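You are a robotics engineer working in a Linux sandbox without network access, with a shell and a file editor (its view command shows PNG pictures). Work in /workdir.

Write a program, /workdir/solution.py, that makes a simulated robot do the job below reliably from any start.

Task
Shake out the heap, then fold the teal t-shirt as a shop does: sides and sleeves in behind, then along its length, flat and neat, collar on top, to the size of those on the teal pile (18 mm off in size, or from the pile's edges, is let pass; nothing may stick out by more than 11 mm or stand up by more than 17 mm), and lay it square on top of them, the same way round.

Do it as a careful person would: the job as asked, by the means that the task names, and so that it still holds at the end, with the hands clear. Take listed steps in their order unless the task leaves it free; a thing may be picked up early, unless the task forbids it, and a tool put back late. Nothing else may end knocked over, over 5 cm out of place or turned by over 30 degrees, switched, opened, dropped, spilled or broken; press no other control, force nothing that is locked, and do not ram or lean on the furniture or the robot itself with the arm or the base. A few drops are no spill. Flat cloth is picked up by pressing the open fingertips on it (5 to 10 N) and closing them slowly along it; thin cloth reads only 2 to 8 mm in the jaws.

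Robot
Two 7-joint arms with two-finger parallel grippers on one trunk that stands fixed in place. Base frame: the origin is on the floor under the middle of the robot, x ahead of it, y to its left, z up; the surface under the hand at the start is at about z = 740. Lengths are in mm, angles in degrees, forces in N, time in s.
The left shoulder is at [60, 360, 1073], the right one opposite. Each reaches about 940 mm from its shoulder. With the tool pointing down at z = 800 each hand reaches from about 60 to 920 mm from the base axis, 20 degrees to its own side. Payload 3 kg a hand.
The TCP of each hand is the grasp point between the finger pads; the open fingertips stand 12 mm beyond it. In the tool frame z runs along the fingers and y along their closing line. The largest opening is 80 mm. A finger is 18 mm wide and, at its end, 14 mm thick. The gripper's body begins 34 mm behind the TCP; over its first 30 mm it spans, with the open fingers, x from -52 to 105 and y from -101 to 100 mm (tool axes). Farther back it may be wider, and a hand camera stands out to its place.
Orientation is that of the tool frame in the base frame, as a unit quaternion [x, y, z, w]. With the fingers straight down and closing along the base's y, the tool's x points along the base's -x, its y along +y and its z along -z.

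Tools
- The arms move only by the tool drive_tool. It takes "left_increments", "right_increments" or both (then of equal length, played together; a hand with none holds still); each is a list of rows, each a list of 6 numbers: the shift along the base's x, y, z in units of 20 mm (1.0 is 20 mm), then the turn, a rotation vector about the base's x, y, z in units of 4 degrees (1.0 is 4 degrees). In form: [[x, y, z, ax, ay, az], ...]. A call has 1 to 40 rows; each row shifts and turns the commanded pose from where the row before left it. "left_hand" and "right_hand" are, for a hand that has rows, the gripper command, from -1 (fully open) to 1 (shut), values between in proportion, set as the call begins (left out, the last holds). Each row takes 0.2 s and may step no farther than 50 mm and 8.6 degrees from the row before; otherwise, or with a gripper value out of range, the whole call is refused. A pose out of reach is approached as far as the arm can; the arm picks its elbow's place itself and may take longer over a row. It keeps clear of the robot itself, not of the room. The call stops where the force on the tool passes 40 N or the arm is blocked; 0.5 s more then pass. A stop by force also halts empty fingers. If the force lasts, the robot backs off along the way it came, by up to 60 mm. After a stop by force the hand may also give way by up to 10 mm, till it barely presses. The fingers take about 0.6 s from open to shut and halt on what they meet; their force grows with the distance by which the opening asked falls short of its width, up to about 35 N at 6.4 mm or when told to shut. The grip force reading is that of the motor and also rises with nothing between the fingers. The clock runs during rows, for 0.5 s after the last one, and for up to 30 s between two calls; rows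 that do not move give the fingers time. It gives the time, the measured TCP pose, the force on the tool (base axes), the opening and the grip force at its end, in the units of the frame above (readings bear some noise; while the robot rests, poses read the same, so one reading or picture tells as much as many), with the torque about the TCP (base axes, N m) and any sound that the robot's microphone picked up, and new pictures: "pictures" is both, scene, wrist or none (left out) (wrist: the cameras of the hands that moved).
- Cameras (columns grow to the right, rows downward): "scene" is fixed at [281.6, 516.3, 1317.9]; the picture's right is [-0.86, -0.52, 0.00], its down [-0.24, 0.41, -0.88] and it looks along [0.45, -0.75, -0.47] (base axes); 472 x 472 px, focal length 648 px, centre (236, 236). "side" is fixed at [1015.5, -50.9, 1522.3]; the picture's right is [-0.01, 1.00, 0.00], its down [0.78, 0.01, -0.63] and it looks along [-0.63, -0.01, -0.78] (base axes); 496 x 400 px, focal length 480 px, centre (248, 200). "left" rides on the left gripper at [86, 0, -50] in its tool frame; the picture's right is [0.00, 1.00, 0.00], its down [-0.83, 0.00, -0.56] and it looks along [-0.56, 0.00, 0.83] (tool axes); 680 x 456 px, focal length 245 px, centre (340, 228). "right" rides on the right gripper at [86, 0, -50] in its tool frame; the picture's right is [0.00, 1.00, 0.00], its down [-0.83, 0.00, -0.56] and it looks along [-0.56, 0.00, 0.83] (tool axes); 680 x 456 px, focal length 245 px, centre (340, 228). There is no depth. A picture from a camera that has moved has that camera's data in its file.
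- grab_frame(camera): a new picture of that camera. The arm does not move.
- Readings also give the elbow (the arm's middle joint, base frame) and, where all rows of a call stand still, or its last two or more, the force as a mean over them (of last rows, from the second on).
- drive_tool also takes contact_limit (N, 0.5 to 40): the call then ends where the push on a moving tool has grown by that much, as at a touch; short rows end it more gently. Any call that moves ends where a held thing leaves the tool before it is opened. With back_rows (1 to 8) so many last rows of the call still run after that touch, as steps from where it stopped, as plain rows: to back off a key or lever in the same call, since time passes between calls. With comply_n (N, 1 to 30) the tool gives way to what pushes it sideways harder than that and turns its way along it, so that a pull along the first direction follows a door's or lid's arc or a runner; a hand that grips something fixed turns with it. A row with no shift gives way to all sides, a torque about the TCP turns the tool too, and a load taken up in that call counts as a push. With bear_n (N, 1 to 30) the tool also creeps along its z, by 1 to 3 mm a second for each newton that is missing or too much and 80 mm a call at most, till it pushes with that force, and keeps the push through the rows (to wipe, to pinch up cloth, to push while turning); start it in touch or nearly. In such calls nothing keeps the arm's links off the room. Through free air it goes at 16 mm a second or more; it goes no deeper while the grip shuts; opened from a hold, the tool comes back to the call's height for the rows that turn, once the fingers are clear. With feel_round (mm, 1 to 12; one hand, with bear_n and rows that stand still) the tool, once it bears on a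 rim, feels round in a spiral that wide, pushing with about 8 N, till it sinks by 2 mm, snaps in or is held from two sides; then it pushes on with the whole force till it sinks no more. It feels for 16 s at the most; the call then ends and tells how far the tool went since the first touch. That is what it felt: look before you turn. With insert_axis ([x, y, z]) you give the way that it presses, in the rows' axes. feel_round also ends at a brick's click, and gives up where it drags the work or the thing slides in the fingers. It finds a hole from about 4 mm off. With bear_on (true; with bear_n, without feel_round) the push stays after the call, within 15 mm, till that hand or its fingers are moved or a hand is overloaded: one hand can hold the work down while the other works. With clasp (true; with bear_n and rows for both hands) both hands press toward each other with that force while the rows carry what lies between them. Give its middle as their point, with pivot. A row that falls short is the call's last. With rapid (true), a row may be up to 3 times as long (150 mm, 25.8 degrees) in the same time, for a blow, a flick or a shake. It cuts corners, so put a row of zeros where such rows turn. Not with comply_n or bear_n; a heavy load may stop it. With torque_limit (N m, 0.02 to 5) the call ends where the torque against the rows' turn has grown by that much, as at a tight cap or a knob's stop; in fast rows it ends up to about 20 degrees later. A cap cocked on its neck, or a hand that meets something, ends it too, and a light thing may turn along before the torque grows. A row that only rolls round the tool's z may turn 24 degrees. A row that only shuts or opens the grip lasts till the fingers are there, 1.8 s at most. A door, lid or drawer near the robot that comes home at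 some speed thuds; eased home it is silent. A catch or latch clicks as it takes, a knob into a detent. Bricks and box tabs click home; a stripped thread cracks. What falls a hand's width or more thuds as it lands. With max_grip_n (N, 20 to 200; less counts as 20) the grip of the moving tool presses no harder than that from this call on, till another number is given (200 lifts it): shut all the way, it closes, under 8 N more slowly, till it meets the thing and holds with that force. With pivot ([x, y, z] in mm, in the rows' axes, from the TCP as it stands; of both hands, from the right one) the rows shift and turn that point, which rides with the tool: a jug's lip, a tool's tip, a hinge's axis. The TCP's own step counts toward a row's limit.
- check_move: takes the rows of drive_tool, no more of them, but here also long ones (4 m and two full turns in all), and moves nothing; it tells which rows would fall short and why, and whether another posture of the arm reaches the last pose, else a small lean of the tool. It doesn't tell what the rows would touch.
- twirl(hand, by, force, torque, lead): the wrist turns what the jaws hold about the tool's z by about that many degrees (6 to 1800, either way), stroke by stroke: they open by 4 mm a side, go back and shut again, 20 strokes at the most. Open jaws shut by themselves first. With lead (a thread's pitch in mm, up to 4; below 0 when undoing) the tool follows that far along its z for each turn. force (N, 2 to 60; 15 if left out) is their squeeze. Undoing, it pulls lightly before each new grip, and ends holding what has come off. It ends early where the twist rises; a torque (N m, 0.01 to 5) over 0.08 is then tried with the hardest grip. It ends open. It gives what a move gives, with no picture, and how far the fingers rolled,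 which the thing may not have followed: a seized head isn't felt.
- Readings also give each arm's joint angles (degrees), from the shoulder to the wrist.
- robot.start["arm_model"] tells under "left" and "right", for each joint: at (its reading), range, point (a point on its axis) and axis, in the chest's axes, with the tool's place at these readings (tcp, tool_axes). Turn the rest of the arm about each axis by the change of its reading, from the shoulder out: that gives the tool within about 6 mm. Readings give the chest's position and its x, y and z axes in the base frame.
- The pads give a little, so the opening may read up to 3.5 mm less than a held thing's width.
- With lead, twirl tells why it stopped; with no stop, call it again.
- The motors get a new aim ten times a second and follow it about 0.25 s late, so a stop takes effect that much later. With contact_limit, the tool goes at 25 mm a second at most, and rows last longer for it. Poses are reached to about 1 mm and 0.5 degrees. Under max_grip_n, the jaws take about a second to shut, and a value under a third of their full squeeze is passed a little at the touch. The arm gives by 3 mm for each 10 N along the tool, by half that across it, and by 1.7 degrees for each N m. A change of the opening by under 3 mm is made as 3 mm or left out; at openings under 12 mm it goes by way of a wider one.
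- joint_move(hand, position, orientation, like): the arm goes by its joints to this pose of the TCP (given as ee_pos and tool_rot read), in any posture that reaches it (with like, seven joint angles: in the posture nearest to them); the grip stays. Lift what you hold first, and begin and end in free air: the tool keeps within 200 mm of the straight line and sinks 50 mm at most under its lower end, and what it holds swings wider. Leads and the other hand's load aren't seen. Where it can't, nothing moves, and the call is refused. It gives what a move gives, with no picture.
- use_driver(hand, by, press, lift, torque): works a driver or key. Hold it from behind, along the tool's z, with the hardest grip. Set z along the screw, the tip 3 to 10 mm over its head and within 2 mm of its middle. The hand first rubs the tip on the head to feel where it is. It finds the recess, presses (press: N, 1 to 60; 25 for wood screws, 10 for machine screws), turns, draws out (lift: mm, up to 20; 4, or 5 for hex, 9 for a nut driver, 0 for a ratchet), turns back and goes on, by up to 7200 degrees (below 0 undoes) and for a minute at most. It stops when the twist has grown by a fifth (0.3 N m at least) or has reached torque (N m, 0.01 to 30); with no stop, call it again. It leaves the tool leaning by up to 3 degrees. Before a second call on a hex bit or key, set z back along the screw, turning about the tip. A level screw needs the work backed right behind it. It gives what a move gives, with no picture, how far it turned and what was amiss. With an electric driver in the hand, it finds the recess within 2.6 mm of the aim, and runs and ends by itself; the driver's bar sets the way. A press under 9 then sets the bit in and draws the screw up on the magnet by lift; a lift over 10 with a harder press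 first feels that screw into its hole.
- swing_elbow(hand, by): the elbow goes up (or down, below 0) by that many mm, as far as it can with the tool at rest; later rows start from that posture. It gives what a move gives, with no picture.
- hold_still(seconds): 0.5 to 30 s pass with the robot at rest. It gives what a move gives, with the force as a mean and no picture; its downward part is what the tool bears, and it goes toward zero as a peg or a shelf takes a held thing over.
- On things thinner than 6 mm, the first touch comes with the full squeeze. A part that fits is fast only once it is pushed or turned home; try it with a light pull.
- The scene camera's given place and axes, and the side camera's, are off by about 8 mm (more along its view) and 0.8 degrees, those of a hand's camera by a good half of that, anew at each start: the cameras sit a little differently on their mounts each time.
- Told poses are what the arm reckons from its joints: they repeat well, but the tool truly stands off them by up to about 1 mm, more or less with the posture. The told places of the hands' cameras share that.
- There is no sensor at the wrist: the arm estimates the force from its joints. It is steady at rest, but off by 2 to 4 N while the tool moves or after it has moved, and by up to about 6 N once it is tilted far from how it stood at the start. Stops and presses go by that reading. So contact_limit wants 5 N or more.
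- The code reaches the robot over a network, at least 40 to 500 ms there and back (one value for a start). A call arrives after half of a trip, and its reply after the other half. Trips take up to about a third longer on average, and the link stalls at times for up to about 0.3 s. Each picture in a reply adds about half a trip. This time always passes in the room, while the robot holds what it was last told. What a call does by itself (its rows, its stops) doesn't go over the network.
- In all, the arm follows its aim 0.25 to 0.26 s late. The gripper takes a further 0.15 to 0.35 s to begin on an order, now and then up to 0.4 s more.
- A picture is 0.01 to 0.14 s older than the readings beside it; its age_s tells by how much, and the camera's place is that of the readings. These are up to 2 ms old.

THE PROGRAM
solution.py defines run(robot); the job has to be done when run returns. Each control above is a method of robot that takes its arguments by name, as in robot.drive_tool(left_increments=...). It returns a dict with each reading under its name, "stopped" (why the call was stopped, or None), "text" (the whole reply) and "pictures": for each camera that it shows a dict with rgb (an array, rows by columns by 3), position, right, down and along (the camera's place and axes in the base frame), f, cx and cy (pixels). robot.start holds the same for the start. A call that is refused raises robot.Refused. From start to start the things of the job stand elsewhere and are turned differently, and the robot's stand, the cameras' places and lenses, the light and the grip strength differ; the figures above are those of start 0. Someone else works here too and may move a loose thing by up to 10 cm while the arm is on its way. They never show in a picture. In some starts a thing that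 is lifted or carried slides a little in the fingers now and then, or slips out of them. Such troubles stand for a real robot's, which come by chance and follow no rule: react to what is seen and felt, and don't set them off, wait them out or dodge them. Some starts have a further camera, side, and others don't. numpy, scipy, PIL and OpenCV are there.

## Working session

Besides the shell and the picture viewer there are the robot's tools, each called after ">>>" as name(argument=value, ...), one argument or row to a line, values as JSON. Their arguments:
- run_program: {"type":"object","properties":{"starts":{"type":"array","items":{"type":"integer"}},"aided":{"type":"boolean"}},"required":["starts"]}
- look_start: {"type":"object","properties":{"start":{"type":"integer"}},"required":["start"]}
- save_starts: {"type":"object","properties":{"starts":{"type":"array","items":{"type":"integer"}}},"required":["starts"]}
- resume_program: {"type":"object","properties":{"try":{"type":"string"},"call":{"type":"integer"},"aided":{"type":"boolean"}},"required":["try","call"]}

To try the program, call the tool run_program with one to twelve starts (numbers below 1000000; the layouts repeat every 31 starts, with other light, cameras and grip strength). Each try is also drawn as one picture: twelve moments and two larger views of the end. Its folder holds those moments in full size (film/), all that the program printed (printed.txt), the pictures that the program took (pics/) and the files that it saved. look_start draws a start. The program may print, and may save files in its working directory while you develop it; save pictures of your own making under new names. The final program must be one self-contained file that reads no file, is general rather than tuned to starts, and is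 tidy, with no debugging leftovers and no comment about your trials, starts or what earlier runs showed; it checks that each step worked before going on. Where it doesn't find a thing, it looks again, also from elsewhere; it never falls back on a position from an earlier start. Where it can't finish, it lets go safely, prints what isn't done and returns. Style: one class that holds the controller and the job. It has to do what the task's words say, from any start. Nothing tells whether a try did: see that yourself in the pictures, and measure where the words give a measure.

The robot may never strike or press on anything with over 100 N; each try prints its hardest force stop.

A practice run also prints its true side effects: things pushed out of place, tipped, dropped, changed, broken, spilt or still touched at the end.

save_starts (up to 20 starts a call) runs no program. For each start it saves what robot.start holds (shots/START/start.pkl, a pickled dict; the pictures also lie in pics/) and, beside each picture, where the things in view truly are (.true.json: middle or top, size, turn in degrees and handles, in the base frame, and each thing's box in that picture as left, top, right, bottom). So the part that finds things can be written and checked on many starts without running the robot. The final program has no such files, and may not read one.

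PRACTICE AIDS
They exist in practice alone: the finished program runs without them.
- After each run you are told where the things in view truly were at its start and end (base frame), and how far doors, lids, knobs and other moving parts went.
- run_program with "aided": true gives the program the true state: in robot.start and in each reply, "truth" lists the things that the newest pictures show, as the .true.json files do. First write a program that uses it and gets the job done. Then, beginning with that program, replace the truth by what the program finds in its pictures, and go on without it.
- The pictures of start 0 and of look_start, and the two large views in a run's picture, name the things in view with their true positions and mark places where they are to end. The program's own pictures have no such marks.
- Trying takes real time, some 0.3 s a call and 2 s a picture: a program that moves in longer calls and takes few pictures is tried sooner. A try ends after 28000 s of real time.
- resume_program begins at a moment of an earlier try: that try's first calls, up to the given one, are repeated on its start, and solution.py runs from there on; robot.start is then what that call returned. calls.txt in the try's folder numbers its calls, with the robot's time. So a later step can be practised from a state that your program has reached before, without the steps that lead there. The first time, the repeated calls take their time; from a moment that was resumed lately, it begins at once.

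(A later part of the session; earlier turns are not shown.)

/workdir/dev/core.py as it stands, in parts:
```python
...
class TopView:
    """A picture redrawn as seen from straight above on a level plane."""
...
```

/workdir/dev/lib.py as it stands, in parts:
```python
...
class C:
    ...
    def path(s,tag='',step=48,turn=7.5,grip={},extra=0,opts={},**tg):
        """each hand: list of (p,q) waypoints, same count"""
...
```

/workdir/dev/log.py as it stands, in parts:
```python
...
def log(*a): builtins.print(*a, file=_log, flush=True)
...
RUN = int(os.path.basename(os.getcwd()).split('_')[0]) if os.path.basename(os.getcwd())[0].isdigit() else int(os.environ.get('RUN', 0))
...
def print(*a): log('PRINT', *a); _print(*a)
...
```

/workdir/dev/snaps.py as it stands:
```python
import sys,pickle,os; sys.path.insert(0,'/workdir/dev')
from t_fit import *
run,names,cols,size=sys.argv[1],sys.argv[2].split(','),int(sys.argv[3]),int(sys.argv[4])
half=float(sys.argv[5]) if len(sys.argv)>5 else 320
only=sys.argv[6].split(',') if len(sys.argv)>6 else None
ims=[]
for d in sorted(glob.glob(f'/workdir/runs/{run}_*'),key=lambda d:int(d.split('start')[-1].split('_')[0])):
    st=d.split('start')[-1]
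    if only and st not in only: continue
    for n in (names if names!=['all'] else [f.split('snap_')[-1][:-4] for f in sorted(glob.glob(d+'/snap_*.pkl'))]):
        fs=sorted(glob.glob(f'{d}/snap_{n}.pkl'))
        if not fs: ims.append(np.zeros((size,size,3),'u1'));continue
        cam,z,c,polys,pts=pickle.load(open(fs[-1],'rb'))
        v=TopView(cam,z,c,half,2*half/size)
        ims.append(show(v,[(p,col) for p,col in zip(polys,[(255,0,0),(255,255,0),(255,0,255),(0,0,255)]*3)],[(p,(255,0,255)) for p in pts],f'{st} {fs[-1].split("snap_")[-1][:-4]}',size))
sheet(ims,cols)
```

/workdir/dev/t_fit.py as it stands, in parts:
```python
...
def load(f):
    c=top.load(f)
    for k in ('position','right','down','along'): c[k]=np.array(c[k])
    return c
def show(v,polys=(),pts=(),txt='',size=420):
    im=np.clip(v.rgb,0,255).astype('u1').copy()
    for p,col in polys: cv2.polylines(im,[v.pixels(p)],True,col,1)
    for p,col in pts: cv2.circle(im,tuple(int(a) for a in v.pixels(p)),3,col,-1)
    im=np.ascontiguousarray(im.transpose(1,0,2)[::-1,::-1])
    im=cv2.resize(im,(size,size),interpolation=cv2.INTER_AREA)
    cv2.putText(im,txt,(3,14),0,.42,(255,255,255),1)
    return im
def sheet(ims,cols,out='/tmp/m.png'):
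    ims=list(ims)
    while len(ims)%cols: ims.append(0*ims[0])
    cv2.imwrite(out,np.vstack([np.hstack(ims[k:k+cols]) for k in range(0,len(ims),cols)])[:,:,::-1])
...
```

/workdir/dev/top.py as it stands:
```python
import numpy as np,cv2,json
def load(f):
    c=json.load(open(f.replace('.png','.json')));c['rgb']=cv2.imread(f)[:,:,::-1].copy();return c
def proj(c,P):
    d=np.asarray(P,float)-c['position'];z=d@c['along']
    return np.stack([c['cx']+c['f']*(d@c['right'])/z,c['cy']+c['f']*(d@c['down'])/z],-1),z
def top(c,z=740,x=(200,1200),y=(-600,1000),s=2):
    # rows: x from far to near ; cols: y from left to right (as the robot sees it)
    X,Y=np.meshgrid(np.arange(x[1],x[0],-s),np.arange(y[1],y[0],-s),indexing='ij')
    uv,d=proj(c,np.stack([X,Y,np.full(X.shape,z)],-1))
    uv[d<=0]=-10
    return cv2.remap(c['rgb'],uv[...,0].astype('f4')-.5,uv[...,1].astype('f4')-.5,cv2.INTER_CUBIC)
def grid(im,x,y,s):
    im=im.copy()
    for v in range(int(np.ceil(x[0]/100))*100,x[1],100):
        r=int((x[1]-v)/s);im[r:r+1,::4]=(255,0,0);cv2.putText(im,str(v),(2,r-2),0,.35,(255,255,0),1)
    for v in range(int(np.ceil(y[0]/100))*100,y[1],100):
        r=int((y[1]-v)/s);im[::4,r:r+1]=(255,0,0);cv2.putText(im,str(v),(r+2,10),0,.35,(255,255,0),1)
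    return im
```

View /tmp/m.png

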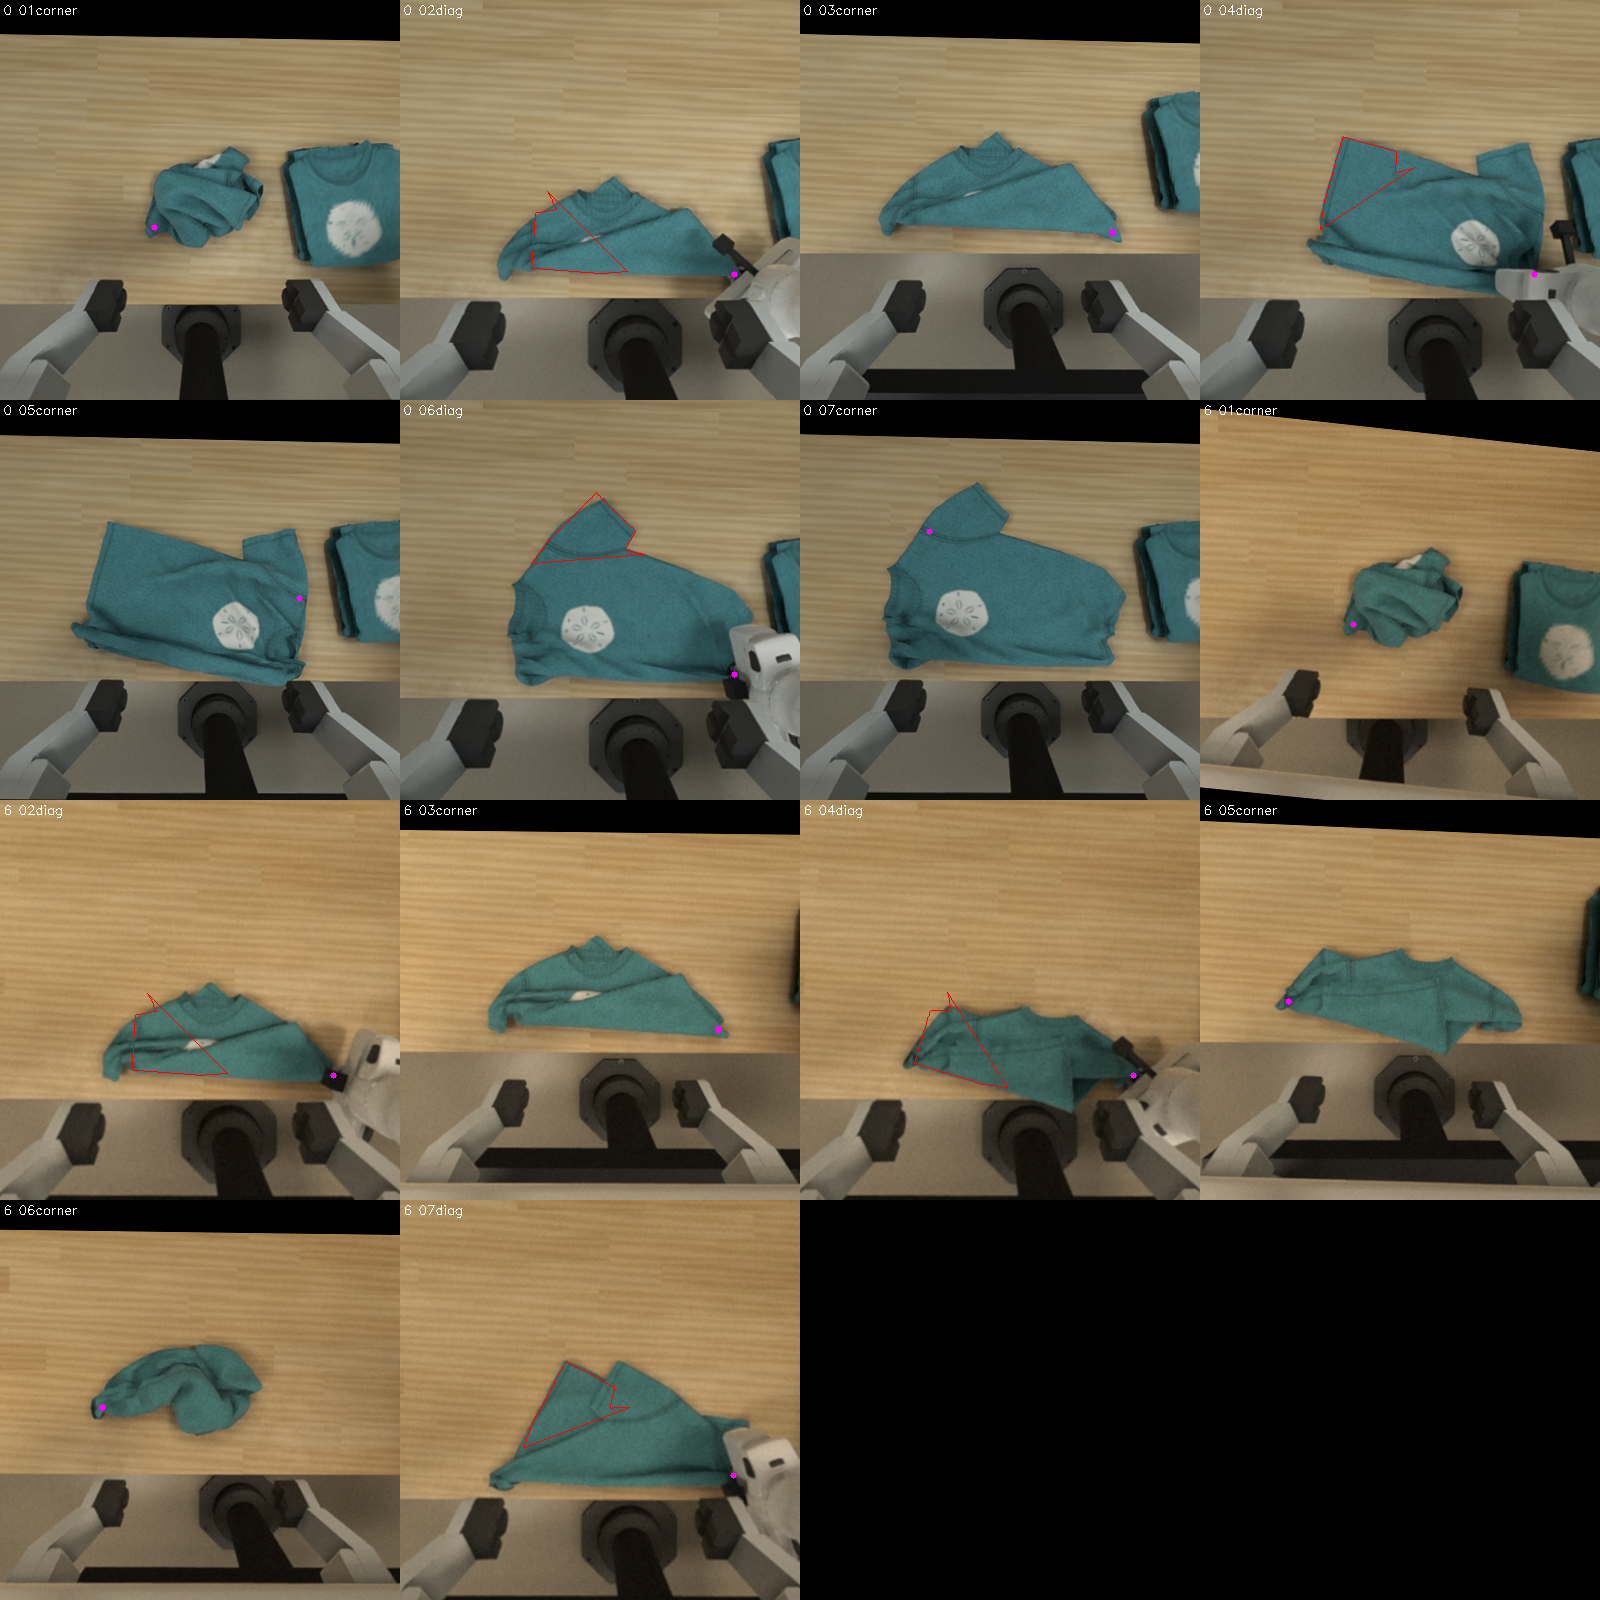

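```bash
cd /workdir && for s in 0 6 2; do echo "=== $s"; grep -B3 -A0 'fit diag' runs/034_start$s/log.txt | cut -c1-220; echo; grep -A2 '#.*look/lay_diagonal' runs/034_start$s/log.txt | cut -c1-220; grep 'pinch/lay_diagonal r1 \|pinch/pinch r1 ' runs/034_start$s/log.txt | head -8 | cut -c1-200; done
```

```text
=== 0
#22 look/see_shirt r5 t=48.4 (1.8/28) l:[574, 175, 1172] F[0, 1, 1] w79.9
      C [494, 375, 750] [489, -110, 773] [631, 0, 757] [594, 327, 743] [485, 179]
      T [685, 140, 742] [493, -102, 765] [523, -88, 755] [523, 357, 750] n [659, 157, 750] 0.33 783.0 
fit diag 0.62 [526, 19, 27] False
--
#46 look/see_shirt r5 t=105.4 (2.0/21) l:[574, 175, 1171] F[0, 0, -1] w79.9
      C [471, -108, 757] [759, -83, 751] [773, 289, 750] [541, 346, 742] [289, 372]
      T [767, 290, 742] [552, 349, 756] [546, 12, 742] [750, -80, 745] n [478, -104, 752] 0.62 775.0 
fit diag 0.78 [487, 333, 285] True
--
#70 look/see_shirt r6 t=171.0 (2.0/17) l:[573, 174, 1171] F[0, 0, -1] w79.9
      C [482, 330, 750] [504, -108, 766] [664, -92, 753] [790, 260, 748] [438, 160]
      T [586, -57, 742] [611, -100, 742] [835, 179, 741] [510, 249, 750] n [623, 349, 742] 0.67 775.0 
fit diag 0.89 [632, 360, 256] True

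#13 look/lay_diagonal r6 t=30.6 (2.2/26) r:[525, 86, 982] F[2, -2, -2] w79.9
      C [522, 99, 754] [673, 165, 744] [633, 525, 797] [588, 534, 772] [164, 362]
      T [582, 354, 741] [527, 102, 745] [577, 106, 742] [618, 529, 789] n [641, 342, 742] 0.28 817.0 
--
#34 look/lay_diagonal r6 t=76.6 (1.9/22) r:[525, 87, 982] F[0, -2, -1] w79.9
      C [587, 531, 785] [537, 134, 749] [762, 137, 752] [616, 541, 789] [400, 225]
      T [573, 261, 765] [590, 509, 793] [621, 197, 777] [542, 178, 747] n [717, 127, 767] 0.33 817.0 
--
#58 look/lay_diagonal r6 t=140.1 (2.7/18) r:[525, 86, 982] F[0, -2, -1] w79.9
      C [578, 522, 782] [513, 152, 744] [697, 125, 759] [602, 530, 779] [375, 185]
      T [637, 130, 757] [598, 182, 742] [596, 156, 771] [636, 431, 784] n [561, 402, 782] 0.33 802.0 
--
#82 look/lay_diagonal r6 t=201.0 (2.0/24) r:[525, 86, 982] F[0, -3, -3] w79.9
      C [499, 77, 752] [645, 115, 747] [652, 498, 757] [609, 537, 783] [150, 383]
      T [539, 95, 742] [580, 111, 779] [669, 471, 743] [628, 170, 747] n [630, 421, 742] 0.3 803.0 
#9 pinch/pinch r1 t=19.8 (3.2/23) l:[610, 105, 754] F[0, 0, 7] w3.8
#16 pinch/pinch r1 t=35.7 (1.9/31) r:[540, 113, 752] F[0, -2, 9] w3.5
#30 pinch/pinch r1 t=65.8 (1.9/16) l:[494, -87, 752] F[0, 3, 7] w3.0
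#40 pinch/pinch r1 t=92.1 (2.1/21) r:[743, 148, 757] F[-2, -1, 6] w3.5
#54 pinch/pinch r1 t=128.6 (5.7/45) l:[620, -94, 755] F[0, 1, 6] w4.9
#64 pinch/pinch r1 t=157.2 (3.2/35) r:[691, 141, 756] F[-2, 0, 8] w4.6
#78 pinch/pinch r1 t=190.2 (2.8/21) l:[756, 263, 755] F[1, 2, 8] w3.8
#85 pinch/pinch r1 t=206.7 (2.5/23) r:[515, 81, 752] F[-3, -3, 8] w4.6
=== 6
#22 look/see_shirt r5 t=51.8 (1.8/19) l:[525, 147, 1170] F[1, 0, 0] w79.9
      C [449, 334, 756] [433, -136, 750] [552, -48, 762] [544, 298, 747] [470, 148]
      T [630, 116, 742] [444, -138, 748] [465, -120, 741] [474, 323, 745] n [605, 118, 749] 0.33 781.0 
fit diag 0.62 [474, -11, 27] True
--
#47 look/see_shirt r5 t=112.2 (2.0/15) l:[526, 145, 1170] F[0, 0, 0] w79.9
      C [437, -138, 773] [475, -130, 749] [585, 252, 747] [469, 327, 759] [38, 397]
      T [528, 30, 769] [482, 306, 780] [495, 289, 767] [455, -119, 750] n [567, 45, 742] 0.34 782.0 
fit diag 0.7 [422, 27, 14] False
--
#95 look/see_shirt r7 t=231.3 (2.9/15) l:[527, 145, 1171] F[0, -1, 0] w79.9
      C [431, 362, 753] [456, -149, 755] [559, -155, 744] [679, 214, 742] [511, 103]
      T [679, 214, 742] [434, 356, 760] [676, 98, 744] [548, -156, 746] n [480, -110, 759] 0.48 787.0 
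fit diag 0.73 [407, 319, 272] False

#13 look/lay_diagonal r6 t=29.4 (2.0/23) r:[477, 78, 983] F[1, -1, 0] w79.9
      C [548, 540, 773] [523, 102, 748] [648, 161, 746] [582, 537, 785] [438, 138]
      T [507, 332, 742] [532, 107, 743] [590, 117, 741] [566, 524, 785] n [587, 342, 742] 0.28 822.0 
--
#35 look/lay_diagonal r6 t=80.8 (2.0/25) r:[477, 78, 982] F[2, 1, 0] w79.9
      C [500, 161, 750] [578, 137, 753] [657, 517, 750] [539, 544, 785] [81, 388]
      T [605, 276, 772] [549, 506, 790] [563, 524, 788] [525, 160, 741] n [650, 320, 742] 0.34 821.0 
--
#61 look/lay_diagonal r6 t=146.0 (1.8/17) r:[476, 78, 982] F[0, 0, 0] w79.9
      C [545, 524, 810] [456, 24, 743] [674, 108, 742] [552, 531, 809] [507, 233]
      T [579, 219, 766] [555, 504, 821] [596, 196, 763] [472, 26, 742] n [660, 98, 742] 0.44 822.0 
--
#83 look/lay_diagonal r6 t=197.1 (2.1/20) r:[478, 79, 982] F[2, 1, 0] w79.9
      C [507, 85, 747] [575, 60, 744] [583, 504, 807] [539, 534, 812] [72, 444]
      T [605, 230, 783] [549, 530, 811] [602, 229, 741] [557, 181, 741] n [579, 113, 749] 0.27 831.0 
#9 pinch/pinch r1 t=19.1 (3.3/33) l:[592, 30, 754] F[0, -1, 7] w4.3
#16 pinch/pinch r1 t=38.5 (5.6/119) r:[546, 121, 755] F[0, -2, 7] w7.6
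#31 pinch/pinch r1 t=69.6 (2.6/21) l:[448, -121, 753] F[-1, -3, 6] w5.4
#41 pinch/pinch r1 t=97.5 (2.9/35) r:[534, 152, 755] F[0, 0, 7] w8.8
#56 pinch/pinch r1 t=133.1 (1.9/12) l:[484, 316, 752] F[-1, -2, 1] w11.2
#57 pinch/pinch r1 t=134.0 (0.9/7) l:[484, 316, 752] F[1, -2, -2] w3.6
#64 pinch/pinch r1 t=152.3 (2.8/28) r:[461, 40, 753] F[2, -1, 7] w4.1
#78 pinch/pinch r1 t=185.5 (2.4/21) l:[535, 418, 752] F[0, -1, 2] w4.3
=== 2
#22 look/see_shirt r7 t=48.5 (2.2/26) l:[574, 165, 1171] F[0, 1, 0] w79.4
      C [499, 377, 749] [472, -93, 745] [820, -18, 745] [734, 322, 749] [470, 355]
      T [663, 137, 743] [493, -97, 748] [822, -8, 747] [513, 363, 753] n [757, 271, 742] 0.69 771.0 
fit diag 1.0 [776, 271, 213] True

#13 look/lay_diagonal r6 t=30.1 (2.0/26) r:[526, 87, 982] F[1, -1, 0] w79.9
      C [583, 525, 814] [528, 78, 752] [672, 104, 749] [650, 499, 778] [450, 146]
      T [619, 338, 741] [541, 89, 742] [655, 88, 748] [612, 507, 792] n [633, 303, 742] 0.38 821.0 
#9 pinch/pinch r1 t=19.6 (3.5/30) l:[632, 116, 754] F[-2, 1, 8] w4.1
#16 pinch/pinch r1 t=35.6 (2.2/26) r:[554, 90, 754] F[0, 1, 6] w4.3
#25 pinch/pinch r1 t=55.0 (2.9/30) l:[796, 131, 754] F[-1, 1, 6] w3.1
#35 pinch/pinch r1 t=79.6 (5.6/51) l:[567, 310, 754] F[-1, 1, 7] w5.8 r:[577, -114, 755] F[0, 1, 7] w5.3
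#44 pinch/pinch r1 t=100.3 (3.7/34) l:[668, 312, 754] F[-1, 2, 6] w3.1 r:[665, -119, 755] F[2, -1, 8] w3.1
#56 pinch/pinch r1 t=126.7 (3.2/30) l:[487, 122, 757] F[0, 1, 9] w7.0
#61 pinch/pinch r1 t=137.7 (2.9/23) r:[650, 120, 757] F[-1, -1, 9] w6.2
```

```bash
cd /workdir && python3 dev/snaps.py 034 01corner,02diag 6 270 330
```

```text
(no output)
```

View /tmp/m.png

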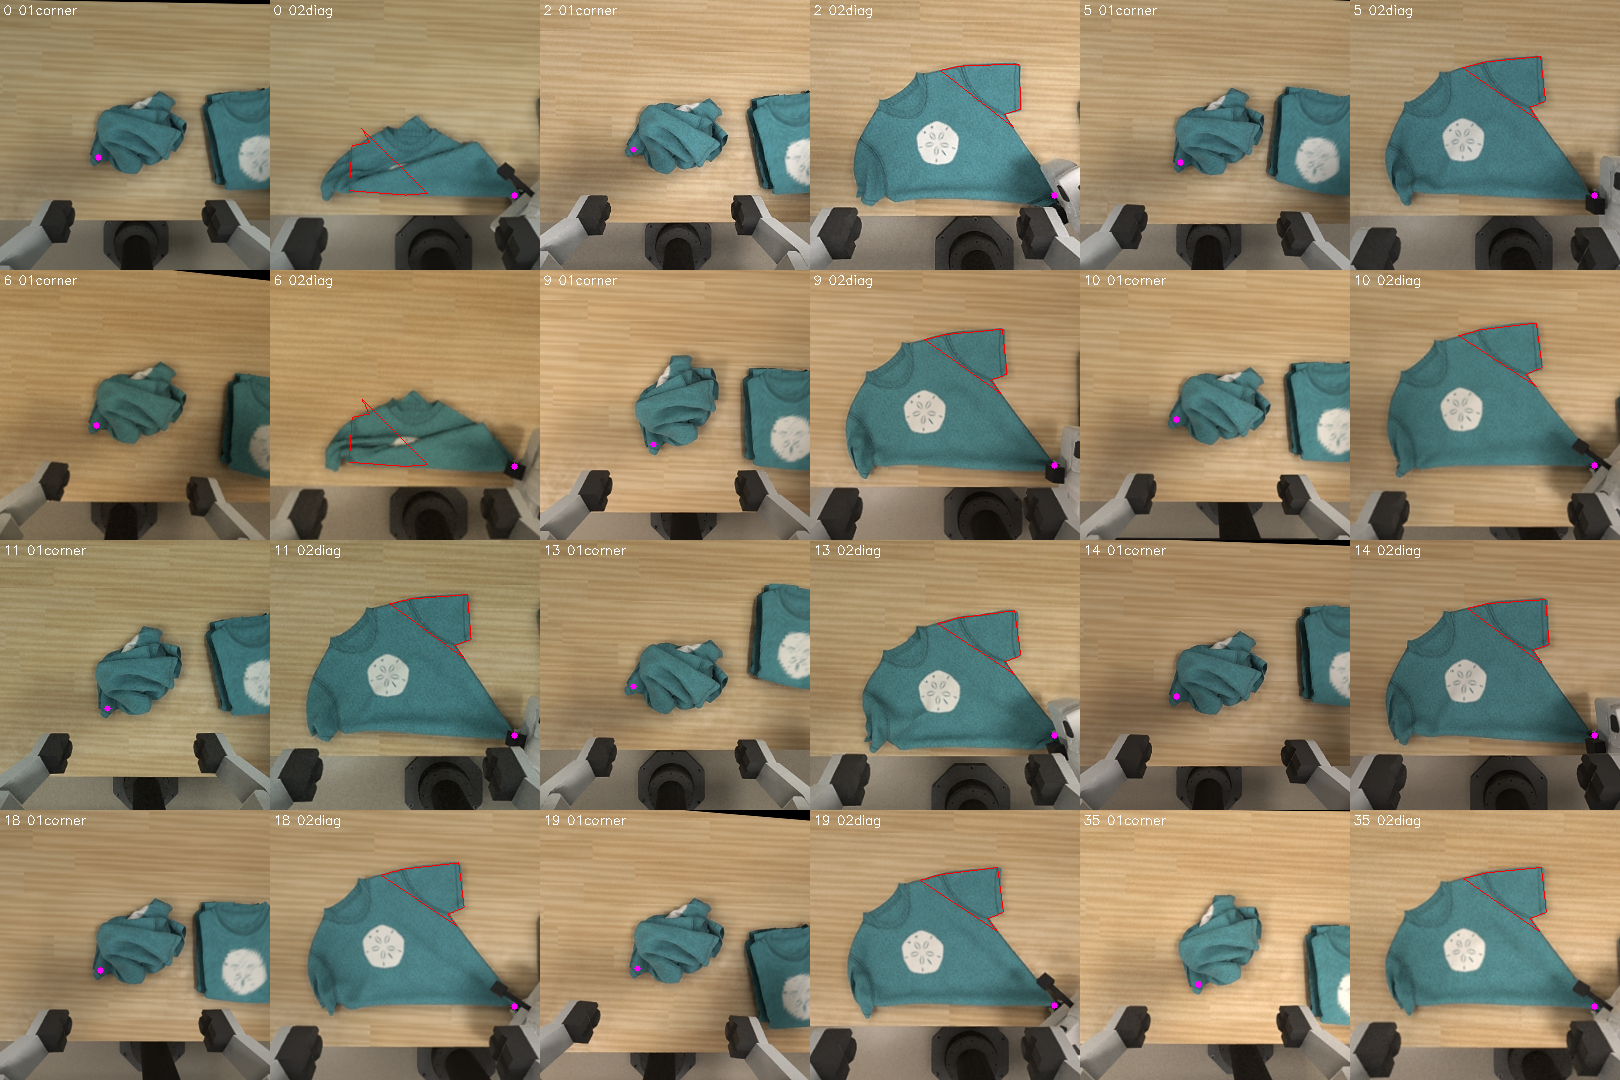

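```bash
cd /workdir && ls runs/034_start0/pics | head -30; cat dev/t_fit.py | head -30; cat runs/034_start0/pics/013_right.json
```

```text
000_left.json
000_left.png
000_right.json
000_right.png
000_scene.json
000_scene.png
000_side.json
000_side.png
001_left.json
001_left.png
001_right.json
001_right.png
002_left.json
002_left.png
002_right.json
002_right.png
003_left.json
003_left.png
003_right.json
003_right.png
005_left.json
005_left.png
005_right.json
005_right.png
006_left.json
006_left.png
006_right.json
006_right.png
008_left.json
008_left.png
import sys,glob,time; sys.path.insert(0,'/workdir/dev')
from core import *
import top
def load(f):
    c=top.load(f)
    for k in ('position','right','down','along'): c[k]=np.array(c[k])
    return c
def show(v,polys=(),pts=(),txt='',size=420):
    im=np.clip(v.rgb,0,255).astype('u1').copy()
    for p,col in polys: cv2.polylines(im,[v.pixels(p)],True,col,1)
    for p,col in pts: cv2.circle(im,tuple(int(a) for a in v.pixels(p)),3,col,-1)
    im=np.ascontiguousarray(im.transpose(1,0,2)[::-1,::-1])
    im=cv2.resize(im,(size,size),interpolation=cv2.INTER_AREA)
    cv2.putText(im,txt,(3,14),0,.42,(255,255,255),1)
    return im
def sheet(ims,cols,out='/tmp/m.png'):
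    ims=list(ims)
    while len(ims)%cols: ims.append(0*ims[0])
    cv2.imwrite(out,np.vstack([np.hstack(ims[k:k+cols]) for k in range(0,len(ims),cols)])[:,:,::-1])
if __name__=='__main__':
    ims=[]
    for i in (1, 32, 63, 15, 46, 77, 12, 43):
        t=time.time()
        v=TopView(load(sorted(glob.glob(f'runs/005_start{i}/pics/*left.png'))[-1]),744,(650,200),380)
        o=v.outlines(v.teal)[0]
        f,miss=match(SHIRT,o)
        ims.append(show(v,[(place(f,SHIRT),(255,0,0)),(o,(255,255,0))],txt=f'{i} {np.mean(miss<10):.2f} {[int(a) for a,_ in v.prints()]} {time.time()-t:.2f}s',size=380))
    sheet(ims,4)cat: runs/034_start0/pics/013_right.json: No such file or directory
```

```bash
cd /workdir && cat > dev/tails.py <<'EOF'
import sys,re,os; sys.path.insert(0,'/workdir/dev')
from t_fit import *
# tails.py RUN tag hand cols size half [starts] : top views of the pictures taken in calls whose tag matches, with true corners
run,tag,hand,cols,size,half=sys.argv[1],sys.argv[2],sys.argv[3],int(sys.argv[4]),int(sys.argv[5]),float(sys.argv[6])
only=sys.argv[7].split(',') if len(sys.argv)>7 else None
ims=[]
for d in sorted(glob.glob(f'/workdir/runs/{run}_*'),key=lambda d:int(d.split('start')[-1].split('_')[0])):
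    st=d.split('start')[-1]
    if only and st not in only: continue
    L=open(d+'/log.txt').read().split('\n')
    fs=sorted(glob.glob(d+f'/pics/*_{hand}.png'))
    cams=[(f,load(f)) for f in fs]
    for i,l in enumerate(L):
        if l.startswith('#') and tag in l and i+2<len(L) and L[i+2].startswith('      T'):
            tcp=np.array(eval(re.search(hand[0]+r':(\[[^\]]*\])',l).group(1)))
            T=[np.array(eval(x)) for x in re.findall(r'\[[^\]]*\]',L[i+2])][:5]
            cand=[(f,c) for f,c in cams if np.linalg.norm(c['position']-tcp)<115]
            if not cand: continue
            f,c=cand[0]; cams=[x for x in cams if x[0]>f]
            v=TopView(c,744,c['position'][:2],half,2*half/size)
            nxt=[m for m in L[i+1:i+12] if 'pinch/pinch r1' in m]
            pts=[(p[:2],col) for p,col in zip(T,[(255,0,0),(255,128,0),(255,255,0),(0,255,0),(0,0,255)])]
            if nxt: pts.append((np.array(eval(re.search(r'[lr]:(\[[^\]]*\])',nxt[0]).group(1)))[:2],(255,0,255)))
            ims.append(show(v,[],pts,f'{st} {l.split()[0]}',size))
sheet(ims,cols)
EOF
python3 dev/tails.py 034 look/lay_diagonal right 6 270 230
```

```text
(no output)
```

View /tmp/m.png

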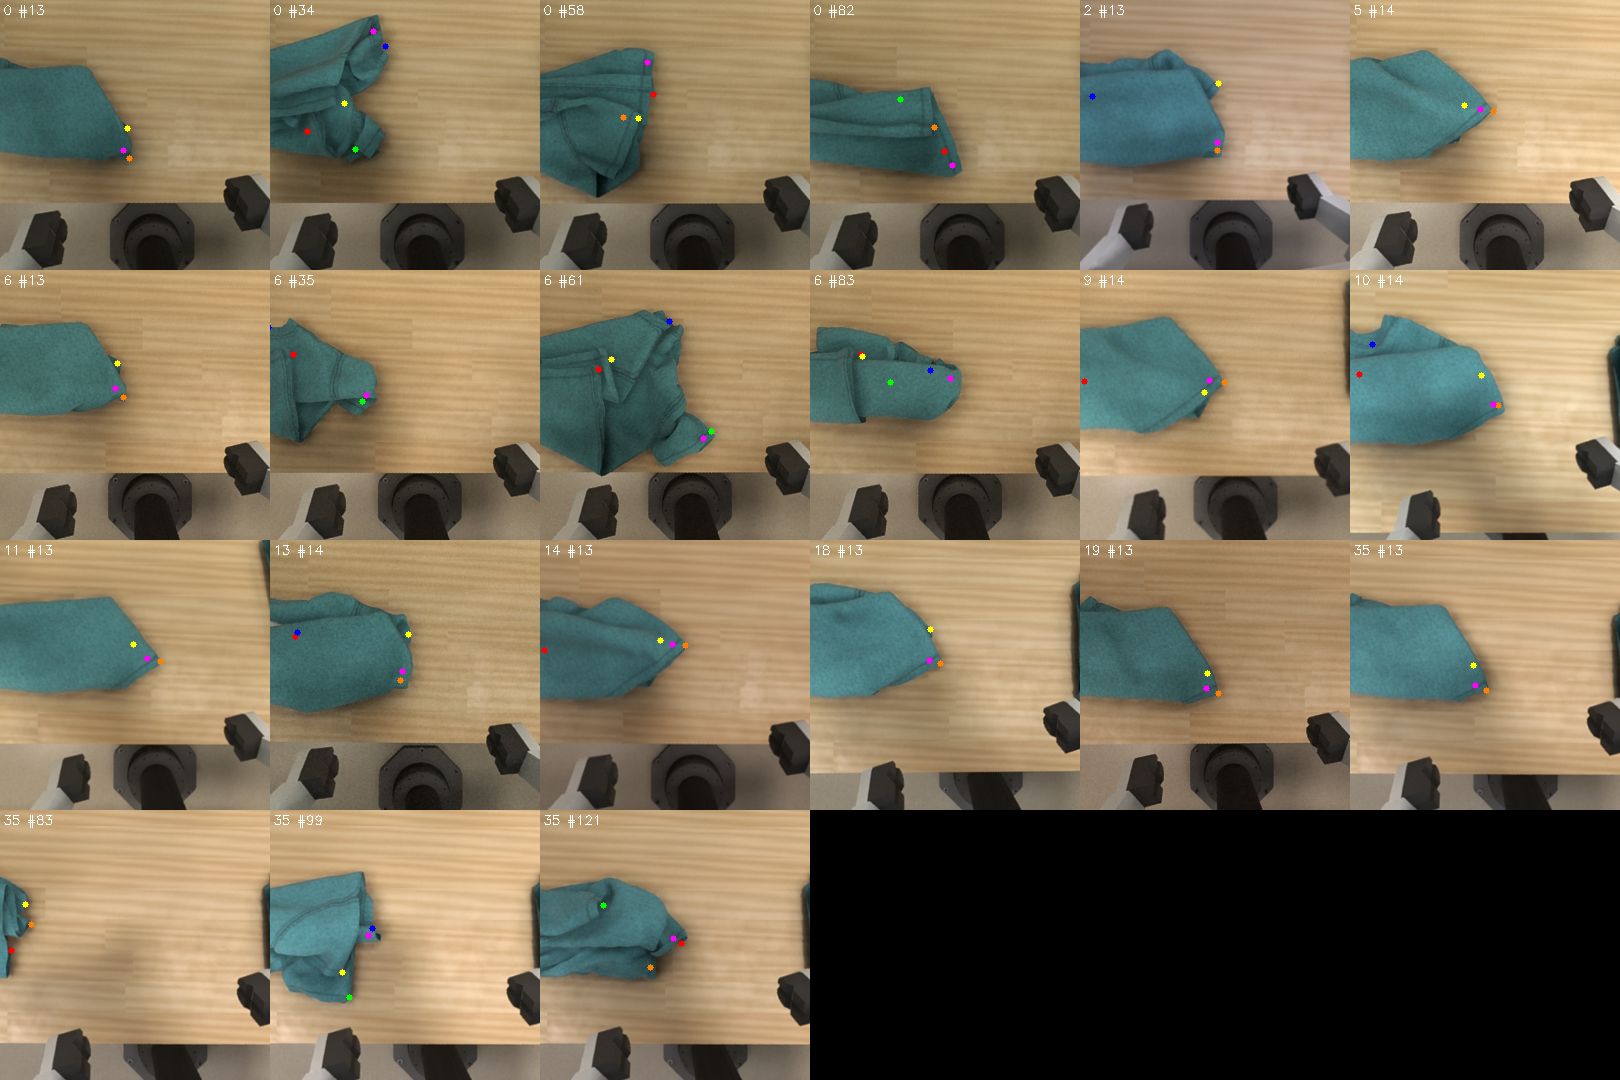

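```bash
cd /workdir && cat > /tmp/heap.py <<'EOF'
import sys,re,pickle; sys.path.insert(0,'/workdir/dev')
from t_fit import *
ims=[]
for st in (0,6,5,11):
    d=f'/workdir/runs/034_start{st}'
    cam,z,c,polys,pts=pickle.load(open(d+'/snap_01corner.pkl','rb'))
    L=open(d+'/log.txt').read().split('\n')
    i=[k for k,l in enumerate(L) if 'take_corner' in l and 'look' in l][0]
    T=[np.array(eval(x)) for x in re.findall(r'\[[^\]]*\]',L[i+2])][:5]
    v=TopView(cam,748,pts[0]*0.6+c*0.4,130,260/700)
    ims.append(show(v,[],[(p[:2],col) for p,col in zip(T,[(255,0,0),(255,128,0),(255,255,0),(0,255,0),(0,0,255)])]+[(pts[0],(255,0,255))],str(st),700))
sheet(ims,2)
EOF
python3 /tmp/heap.py
```

```text
(no output)
```

View /tmp/m.png

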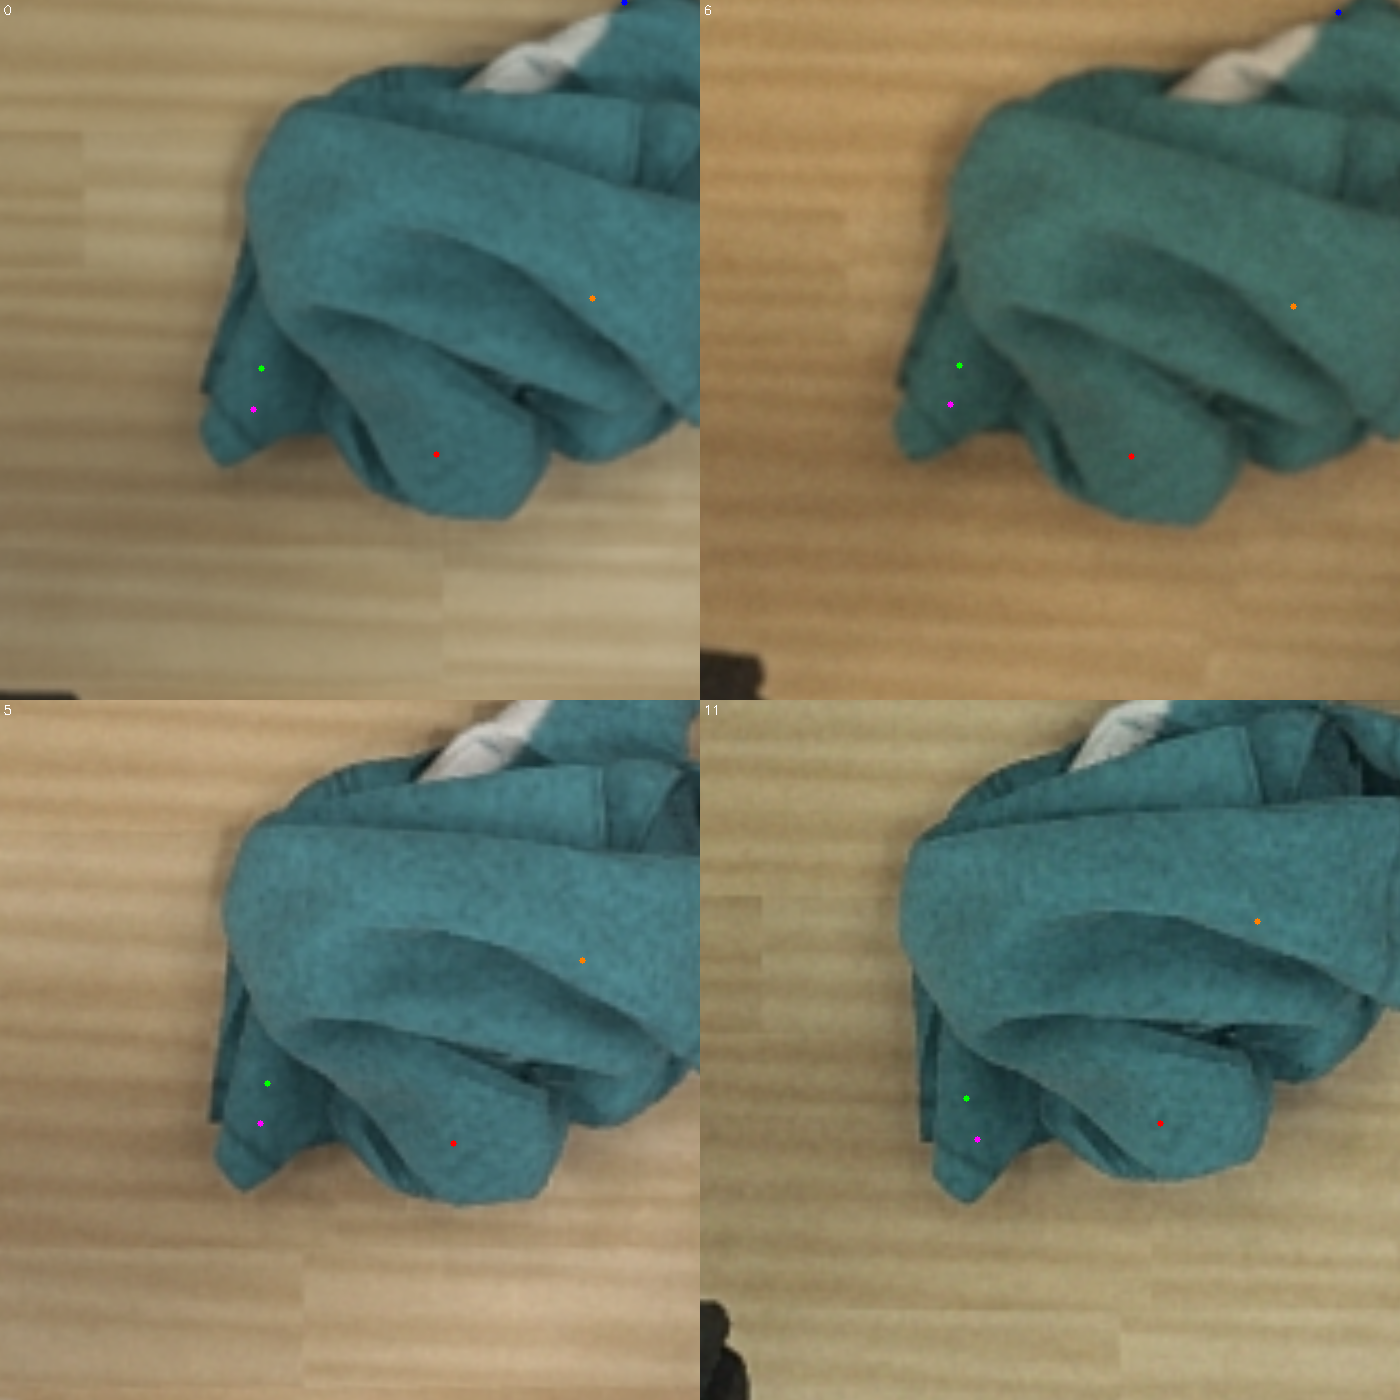

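```bash
cd /workdir && for s in 13 14 5; do echo "=== $s"; grep -A1 'draw_pile_near\|push_pile_back' runs/034_start$s/log.txt | grep -v '^      [CT]\|^--\|look/see_pile' | cut -c1-170; done; python3 - <<'EOF'
import pickle,glob
f=sorted(glob.glob('/workdir/shots/*/start.pkl'))[0]
s=pickle.load(open(f,'rb'))
for h in ('left','right'):
    m=s['arm_model'][h]
    print(h,m['range'],m['axis'],m['point'])
EOF
```

```text
=== 13
#51 draw_pile_near/attempt r4 t=129.3 (2.2/1) r:[755, -312, 842] F[-1, -1, -1] w79.5
#52 draw_pile_near/attempt r4 t=130.9 (1.6/1) r:[755, -313, 795] F[-1, -2, 2] w79.5
#53 draw_pile_near/attempt r6 t=132.9 (2.0/3) r:[755, -312, 788] F[-6, -2, 15] w79.5
#54 draw_pile_near/attempt r15 t=134.9 (2.0/3) r:[708, -312, 790] F[-1, -2, 1] w79.5
     ! stopped in row 6 (right hand): the force on the tool passed its limit at 40 N (the readings are from after the stop); the commanded pose is now the measured one
#55 draw_pile_near/attempt r3 t=136.3 (1.4/2) r:[708, -312, 878] F[0, -3, 0] w79.5
#57 draw_pile_near/attempt r4 t=140.2 (2.1/1) r:[739, -312, 842] F[-2, 0, 0] w79.5
#58 draw_pile_near/attempt r4 t=142.0 (1.8/1) r:[739, -312, 794] F[0, 0, 1] w79.5
#59 draw_pile_near/attempt r6 t=144.0 (2.0/3) r:[739, -312, 788] F[-5, -2, 16] w79.5
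#60 draw_pile_near/attempt r14 t=147.7 (3.7/6) r:[582, -311, 788] F[5, -1, 12] w79.5
#61 draw_pile_near/attempt r3 t=149.1 (1.4/2) r:[579, -312, 871] F[-2, -1, -1] w79.5
#96 push_pile_back r4 t=243.7 (2.1/2) r:[447, -291, 863] F[1, -2, 0] w80.0
#97 push_pile_back/_run_module_as_main r21 t=246.7 (3.0/13) r:[506, -295, 766] F[-2, 0, 1] w79.8
     ! stopped in row 11 (right hand): the force on the tool passed its limit at 40 N (the readings are from after the stop); the commanded pose is now the measured one
#98 push_pile_back/_run_module_as_main r5 t=248.5 (1.8/2) r:[476, -290, 876] F[0, -2, 0] w80.0
#100 push_pile_back r4 t=252.3 (2.2/2) r:[479, -293, 863] F[-1, -1, 0] w80.0
#101 push_pile_back/_run_module_as_main r19 t=255.5 (3.2/14) r:[548, -296, 767] F[-4, -2, 1] w80.0
     ! stopped in row 12 (right hand): the force on the tool passed its limit at 40 N (the readings are from after the stop); the commanded pose is now the measured one
#102 push_pile_back/_run_module_as_main r5 t=257.4 (1.9/3) r:[519, -292, 877] F[1, 0, 0] w80.0
#104 push_pile_back r4 t=261.0 (2.0/1) r:[524, -302, 862] F[-1, -1, 0] w80.0
#105 push_pile_back/_run_module_as_main r15 t=264.1 (3.1/12) r:[588, -304, 768] F[-4, -2, 1] w80.0
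     ! stopped in row 12 (right hand): the force on the tool passed its limit at 40 N (the readings are from after the stop); the commanded pose is now the measured one
#106 push_pile_back/_run_module_as_main r5 t=266.0 (1.9/2) r:[558, -301, 878] F[1, -1, -1] w80.0
=== 14
#50 draw_pile_near/attempt r4 t=111.9 (2.3/3) r:[703, -342, 842] F[0, 0, 0] w79.9
#51 draw_pile_near/attempt r4 t=113.3 (1.4/2) r:[703, -342, 794] F[0, 0, 0] w79.9
#52 draw_pile_near/attempt r6 t=114.4 (1.1/3) r:[703, -342, 792] F[1, 0, 0] w79.9
     ! stopped in row 3 (right hand): the force on the tool passed its limit at 40 N (the readings are from after the stop); the commanded pose is now the measured one
#53 draw_pile_near/attempt r11 t=117.9 (3.5/8) r:[578, -343, 792] F[1, 0, 1] w79.9
#54 draw_pile_near/attempt r3 t=119.2 (1.3/1) r:[579, -342, 882] F[0, 1, 1] w79.9
#56 draw_pile_near/attempt r4 t=122.4 (1.6/2) r:[698, -342, 848] F[0, 0, 0] w79.9
#57 draw_pile_near/attempt r4 t=124.0 (1.6/2) r:[699, -342, 800] F[0, 1, 2] w79.9
#58 draw_pile_near/attempt r6 t=125.8 (1.8/3) r:[698, -342, 789] F[-5, 2, 12] w79.6
#59 draw_pile_near/attempt r10 t=127.4 (1.6/4) r:[654, -342, 790] F[-2, -1, 4] w79.9
     ! stopped in row 6 (right hand): the force on the tool passed its limit at 40 N (the readings are from after the stop); the commanded pose is now the measured one
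#60 draw_pile_near/attempt r3 t=128.7 (1.3/3) r:[655, -342, 880] F[1, 1, 1] w79.9
#62 draw_pile_near/attempt r4 t=131.8 (1.6/1) r:[678, -342, 842] F[0, 0, 1] w79.9
#63 draw_pile_near/attempt r4 t=133.2 (1.4/1) r:[678, -342, 796] F[-1, 0, 0] w79.9
#64 draw_pile_near/attempt r6 t=135.0 (1.8/3) r:[678, -342, 788] F[-7, -1, 17] w79.9
#65 draw_pile_near/attempt r9 t=137.3 (2.3/5) r:[583, -341, 788] F[6, 1, 13] w79.9
#66 draw_pile_near/attempt r3 t=138.5 (1.2/2) r:[578, -342, 872] F[-1, 0, 0] w79.9
#101 push_pile_back r4 t=220.9 (1.7/2) r:[446, -337, 863] F[0, -2, 0] w79.9
#102 push_pile_back/_run_module_as_main r17 t=223.6 (2.7/18) r:[499, -337, 765] F[-1, -2, 2] w79.9
     ! stopped in row 11 (right hand): the force on the tool passed its limit at 40 N (the readings are from after the stop); the commanded pose is now the measured one
#103 push_pile_back/_run_module_as_main r5 t=225.9 (2.3/6) r:[469, -336, 875] F[1, 0, 1] w79.9
#105 push_pile_back r4 t=229.0 (1.6/2) r:[472, -332, 863] F[1, -1, 1] w79.9
#106 push_pile_back/_run_module_as_main r15 t=231.4 (2.4/12) r:[514, -331, 765] F[0, 0, 4] w79.9
     ! stopped in row 10 (right hand): the force on the tool passed its limit at 40 N (the readings are from after the stop); the commanded pose is now the measured one
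#107 push_pile_back/_run_module_as_main r5 t=233.0 (1.6/4) r:[483, -332, 876] F[0, 0, 1] w79.9
#109 push_pile_back r4 t=236.1 (1.5/3) r:[490, -335, 863] F[1, 1, 0] w79.9
#110 push_pile_back/_run_module_as_main r13 t=238.6 (2.5/16) r:[530, -334, 766] F[1, -1, 2] w79.9
     ! stopped in row 10 (right hand): the force on the tool passed its limit at 40 N (the readings are from after the stop); the commanded pose is now the measured one
#111 push_pile_back/_run_module_as_main r5 t=240.2 (1.6/3) r:[500, -335, 876] F[1, -1, 0] w79.9
=== 5
#51 draw_pile_near/attempt r4 t=119.3 (1.6/2) r:[639, -279, 840] F[-1, 0, -1] w79.5
#52 draw_pile_near/attempt r4 t=120.7 (1.4/2) r:[639, -278, 794] F[2, 1, 1] w79.5
#53 draw_pile_near/attempt r6 t=122.6 (1.9/5) r:[639, -278, 788] F[-5, 0, 17] w79.5
#54 draw_pile_near/attempt r3 t=123.8 (1.2/3) r:[607, -278, 788] F[4, -2, 13] w79.5
#55 draw_pile_near/attempt r3 t=125.1 (1.3/2) r:[604, -279, 871] F[1, -2, -2] w79.5
left [[-164.0, 164.0], [-99.0, 99.0], [-164.0, 164.0], [6.0, 174.0], [-164.0, 164.0], [-33.0, 179.0], [-209.0, 119.0]] [[0.0, 0.0, -1.0], [0.2024, 0.9793, 0.0], [-0.1703, 0.0352, -0.9848], [0.2887, 0.9573, -0.0157], [-0.8707, 0.2693, 0.4116], [0.2953, 0.9554, -0.0005], [0.0002, 0.0005, 1.0]] [[60.0, 360.0, 0.0], [60.0, 360.0, 0.0], [113.8, 348.9, 311.2], [191.5, 325.2, 296.9], [558.7, 213.1, 214.0], [558.7, 213.1, 214.0], [642.8, 187.1, 107.0]]
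right [[-164.0, 164.0], [-99.0, 99.0], [-164.0, 164.0], [6.0, 174.0], [-164.0, 164.0], [-33.0, 179.0], [-209.0, 119.0]] [[0.0, 0.0, 1.0], [-0.0112, 0.9999, 0.0], [-0.1366, -0.0015, 0.9906], [-0.0705, 0.9975, -0.0082], [0.8709, 0.0576, -0.4881], [-0.0657, 0.9978, 0.0005], [-0.0005, 0.0005, -1.0]] [[60.0, -360.0, 0.0], [60.0, -360.0, 0.0], [16.8, -360.5, 313.0], [98.4, -354.6, 324.3], [472.9, -329.1, 208.9], [472.9, -329.1, 208.9], [560.7, -323.3, 101.8]]
```

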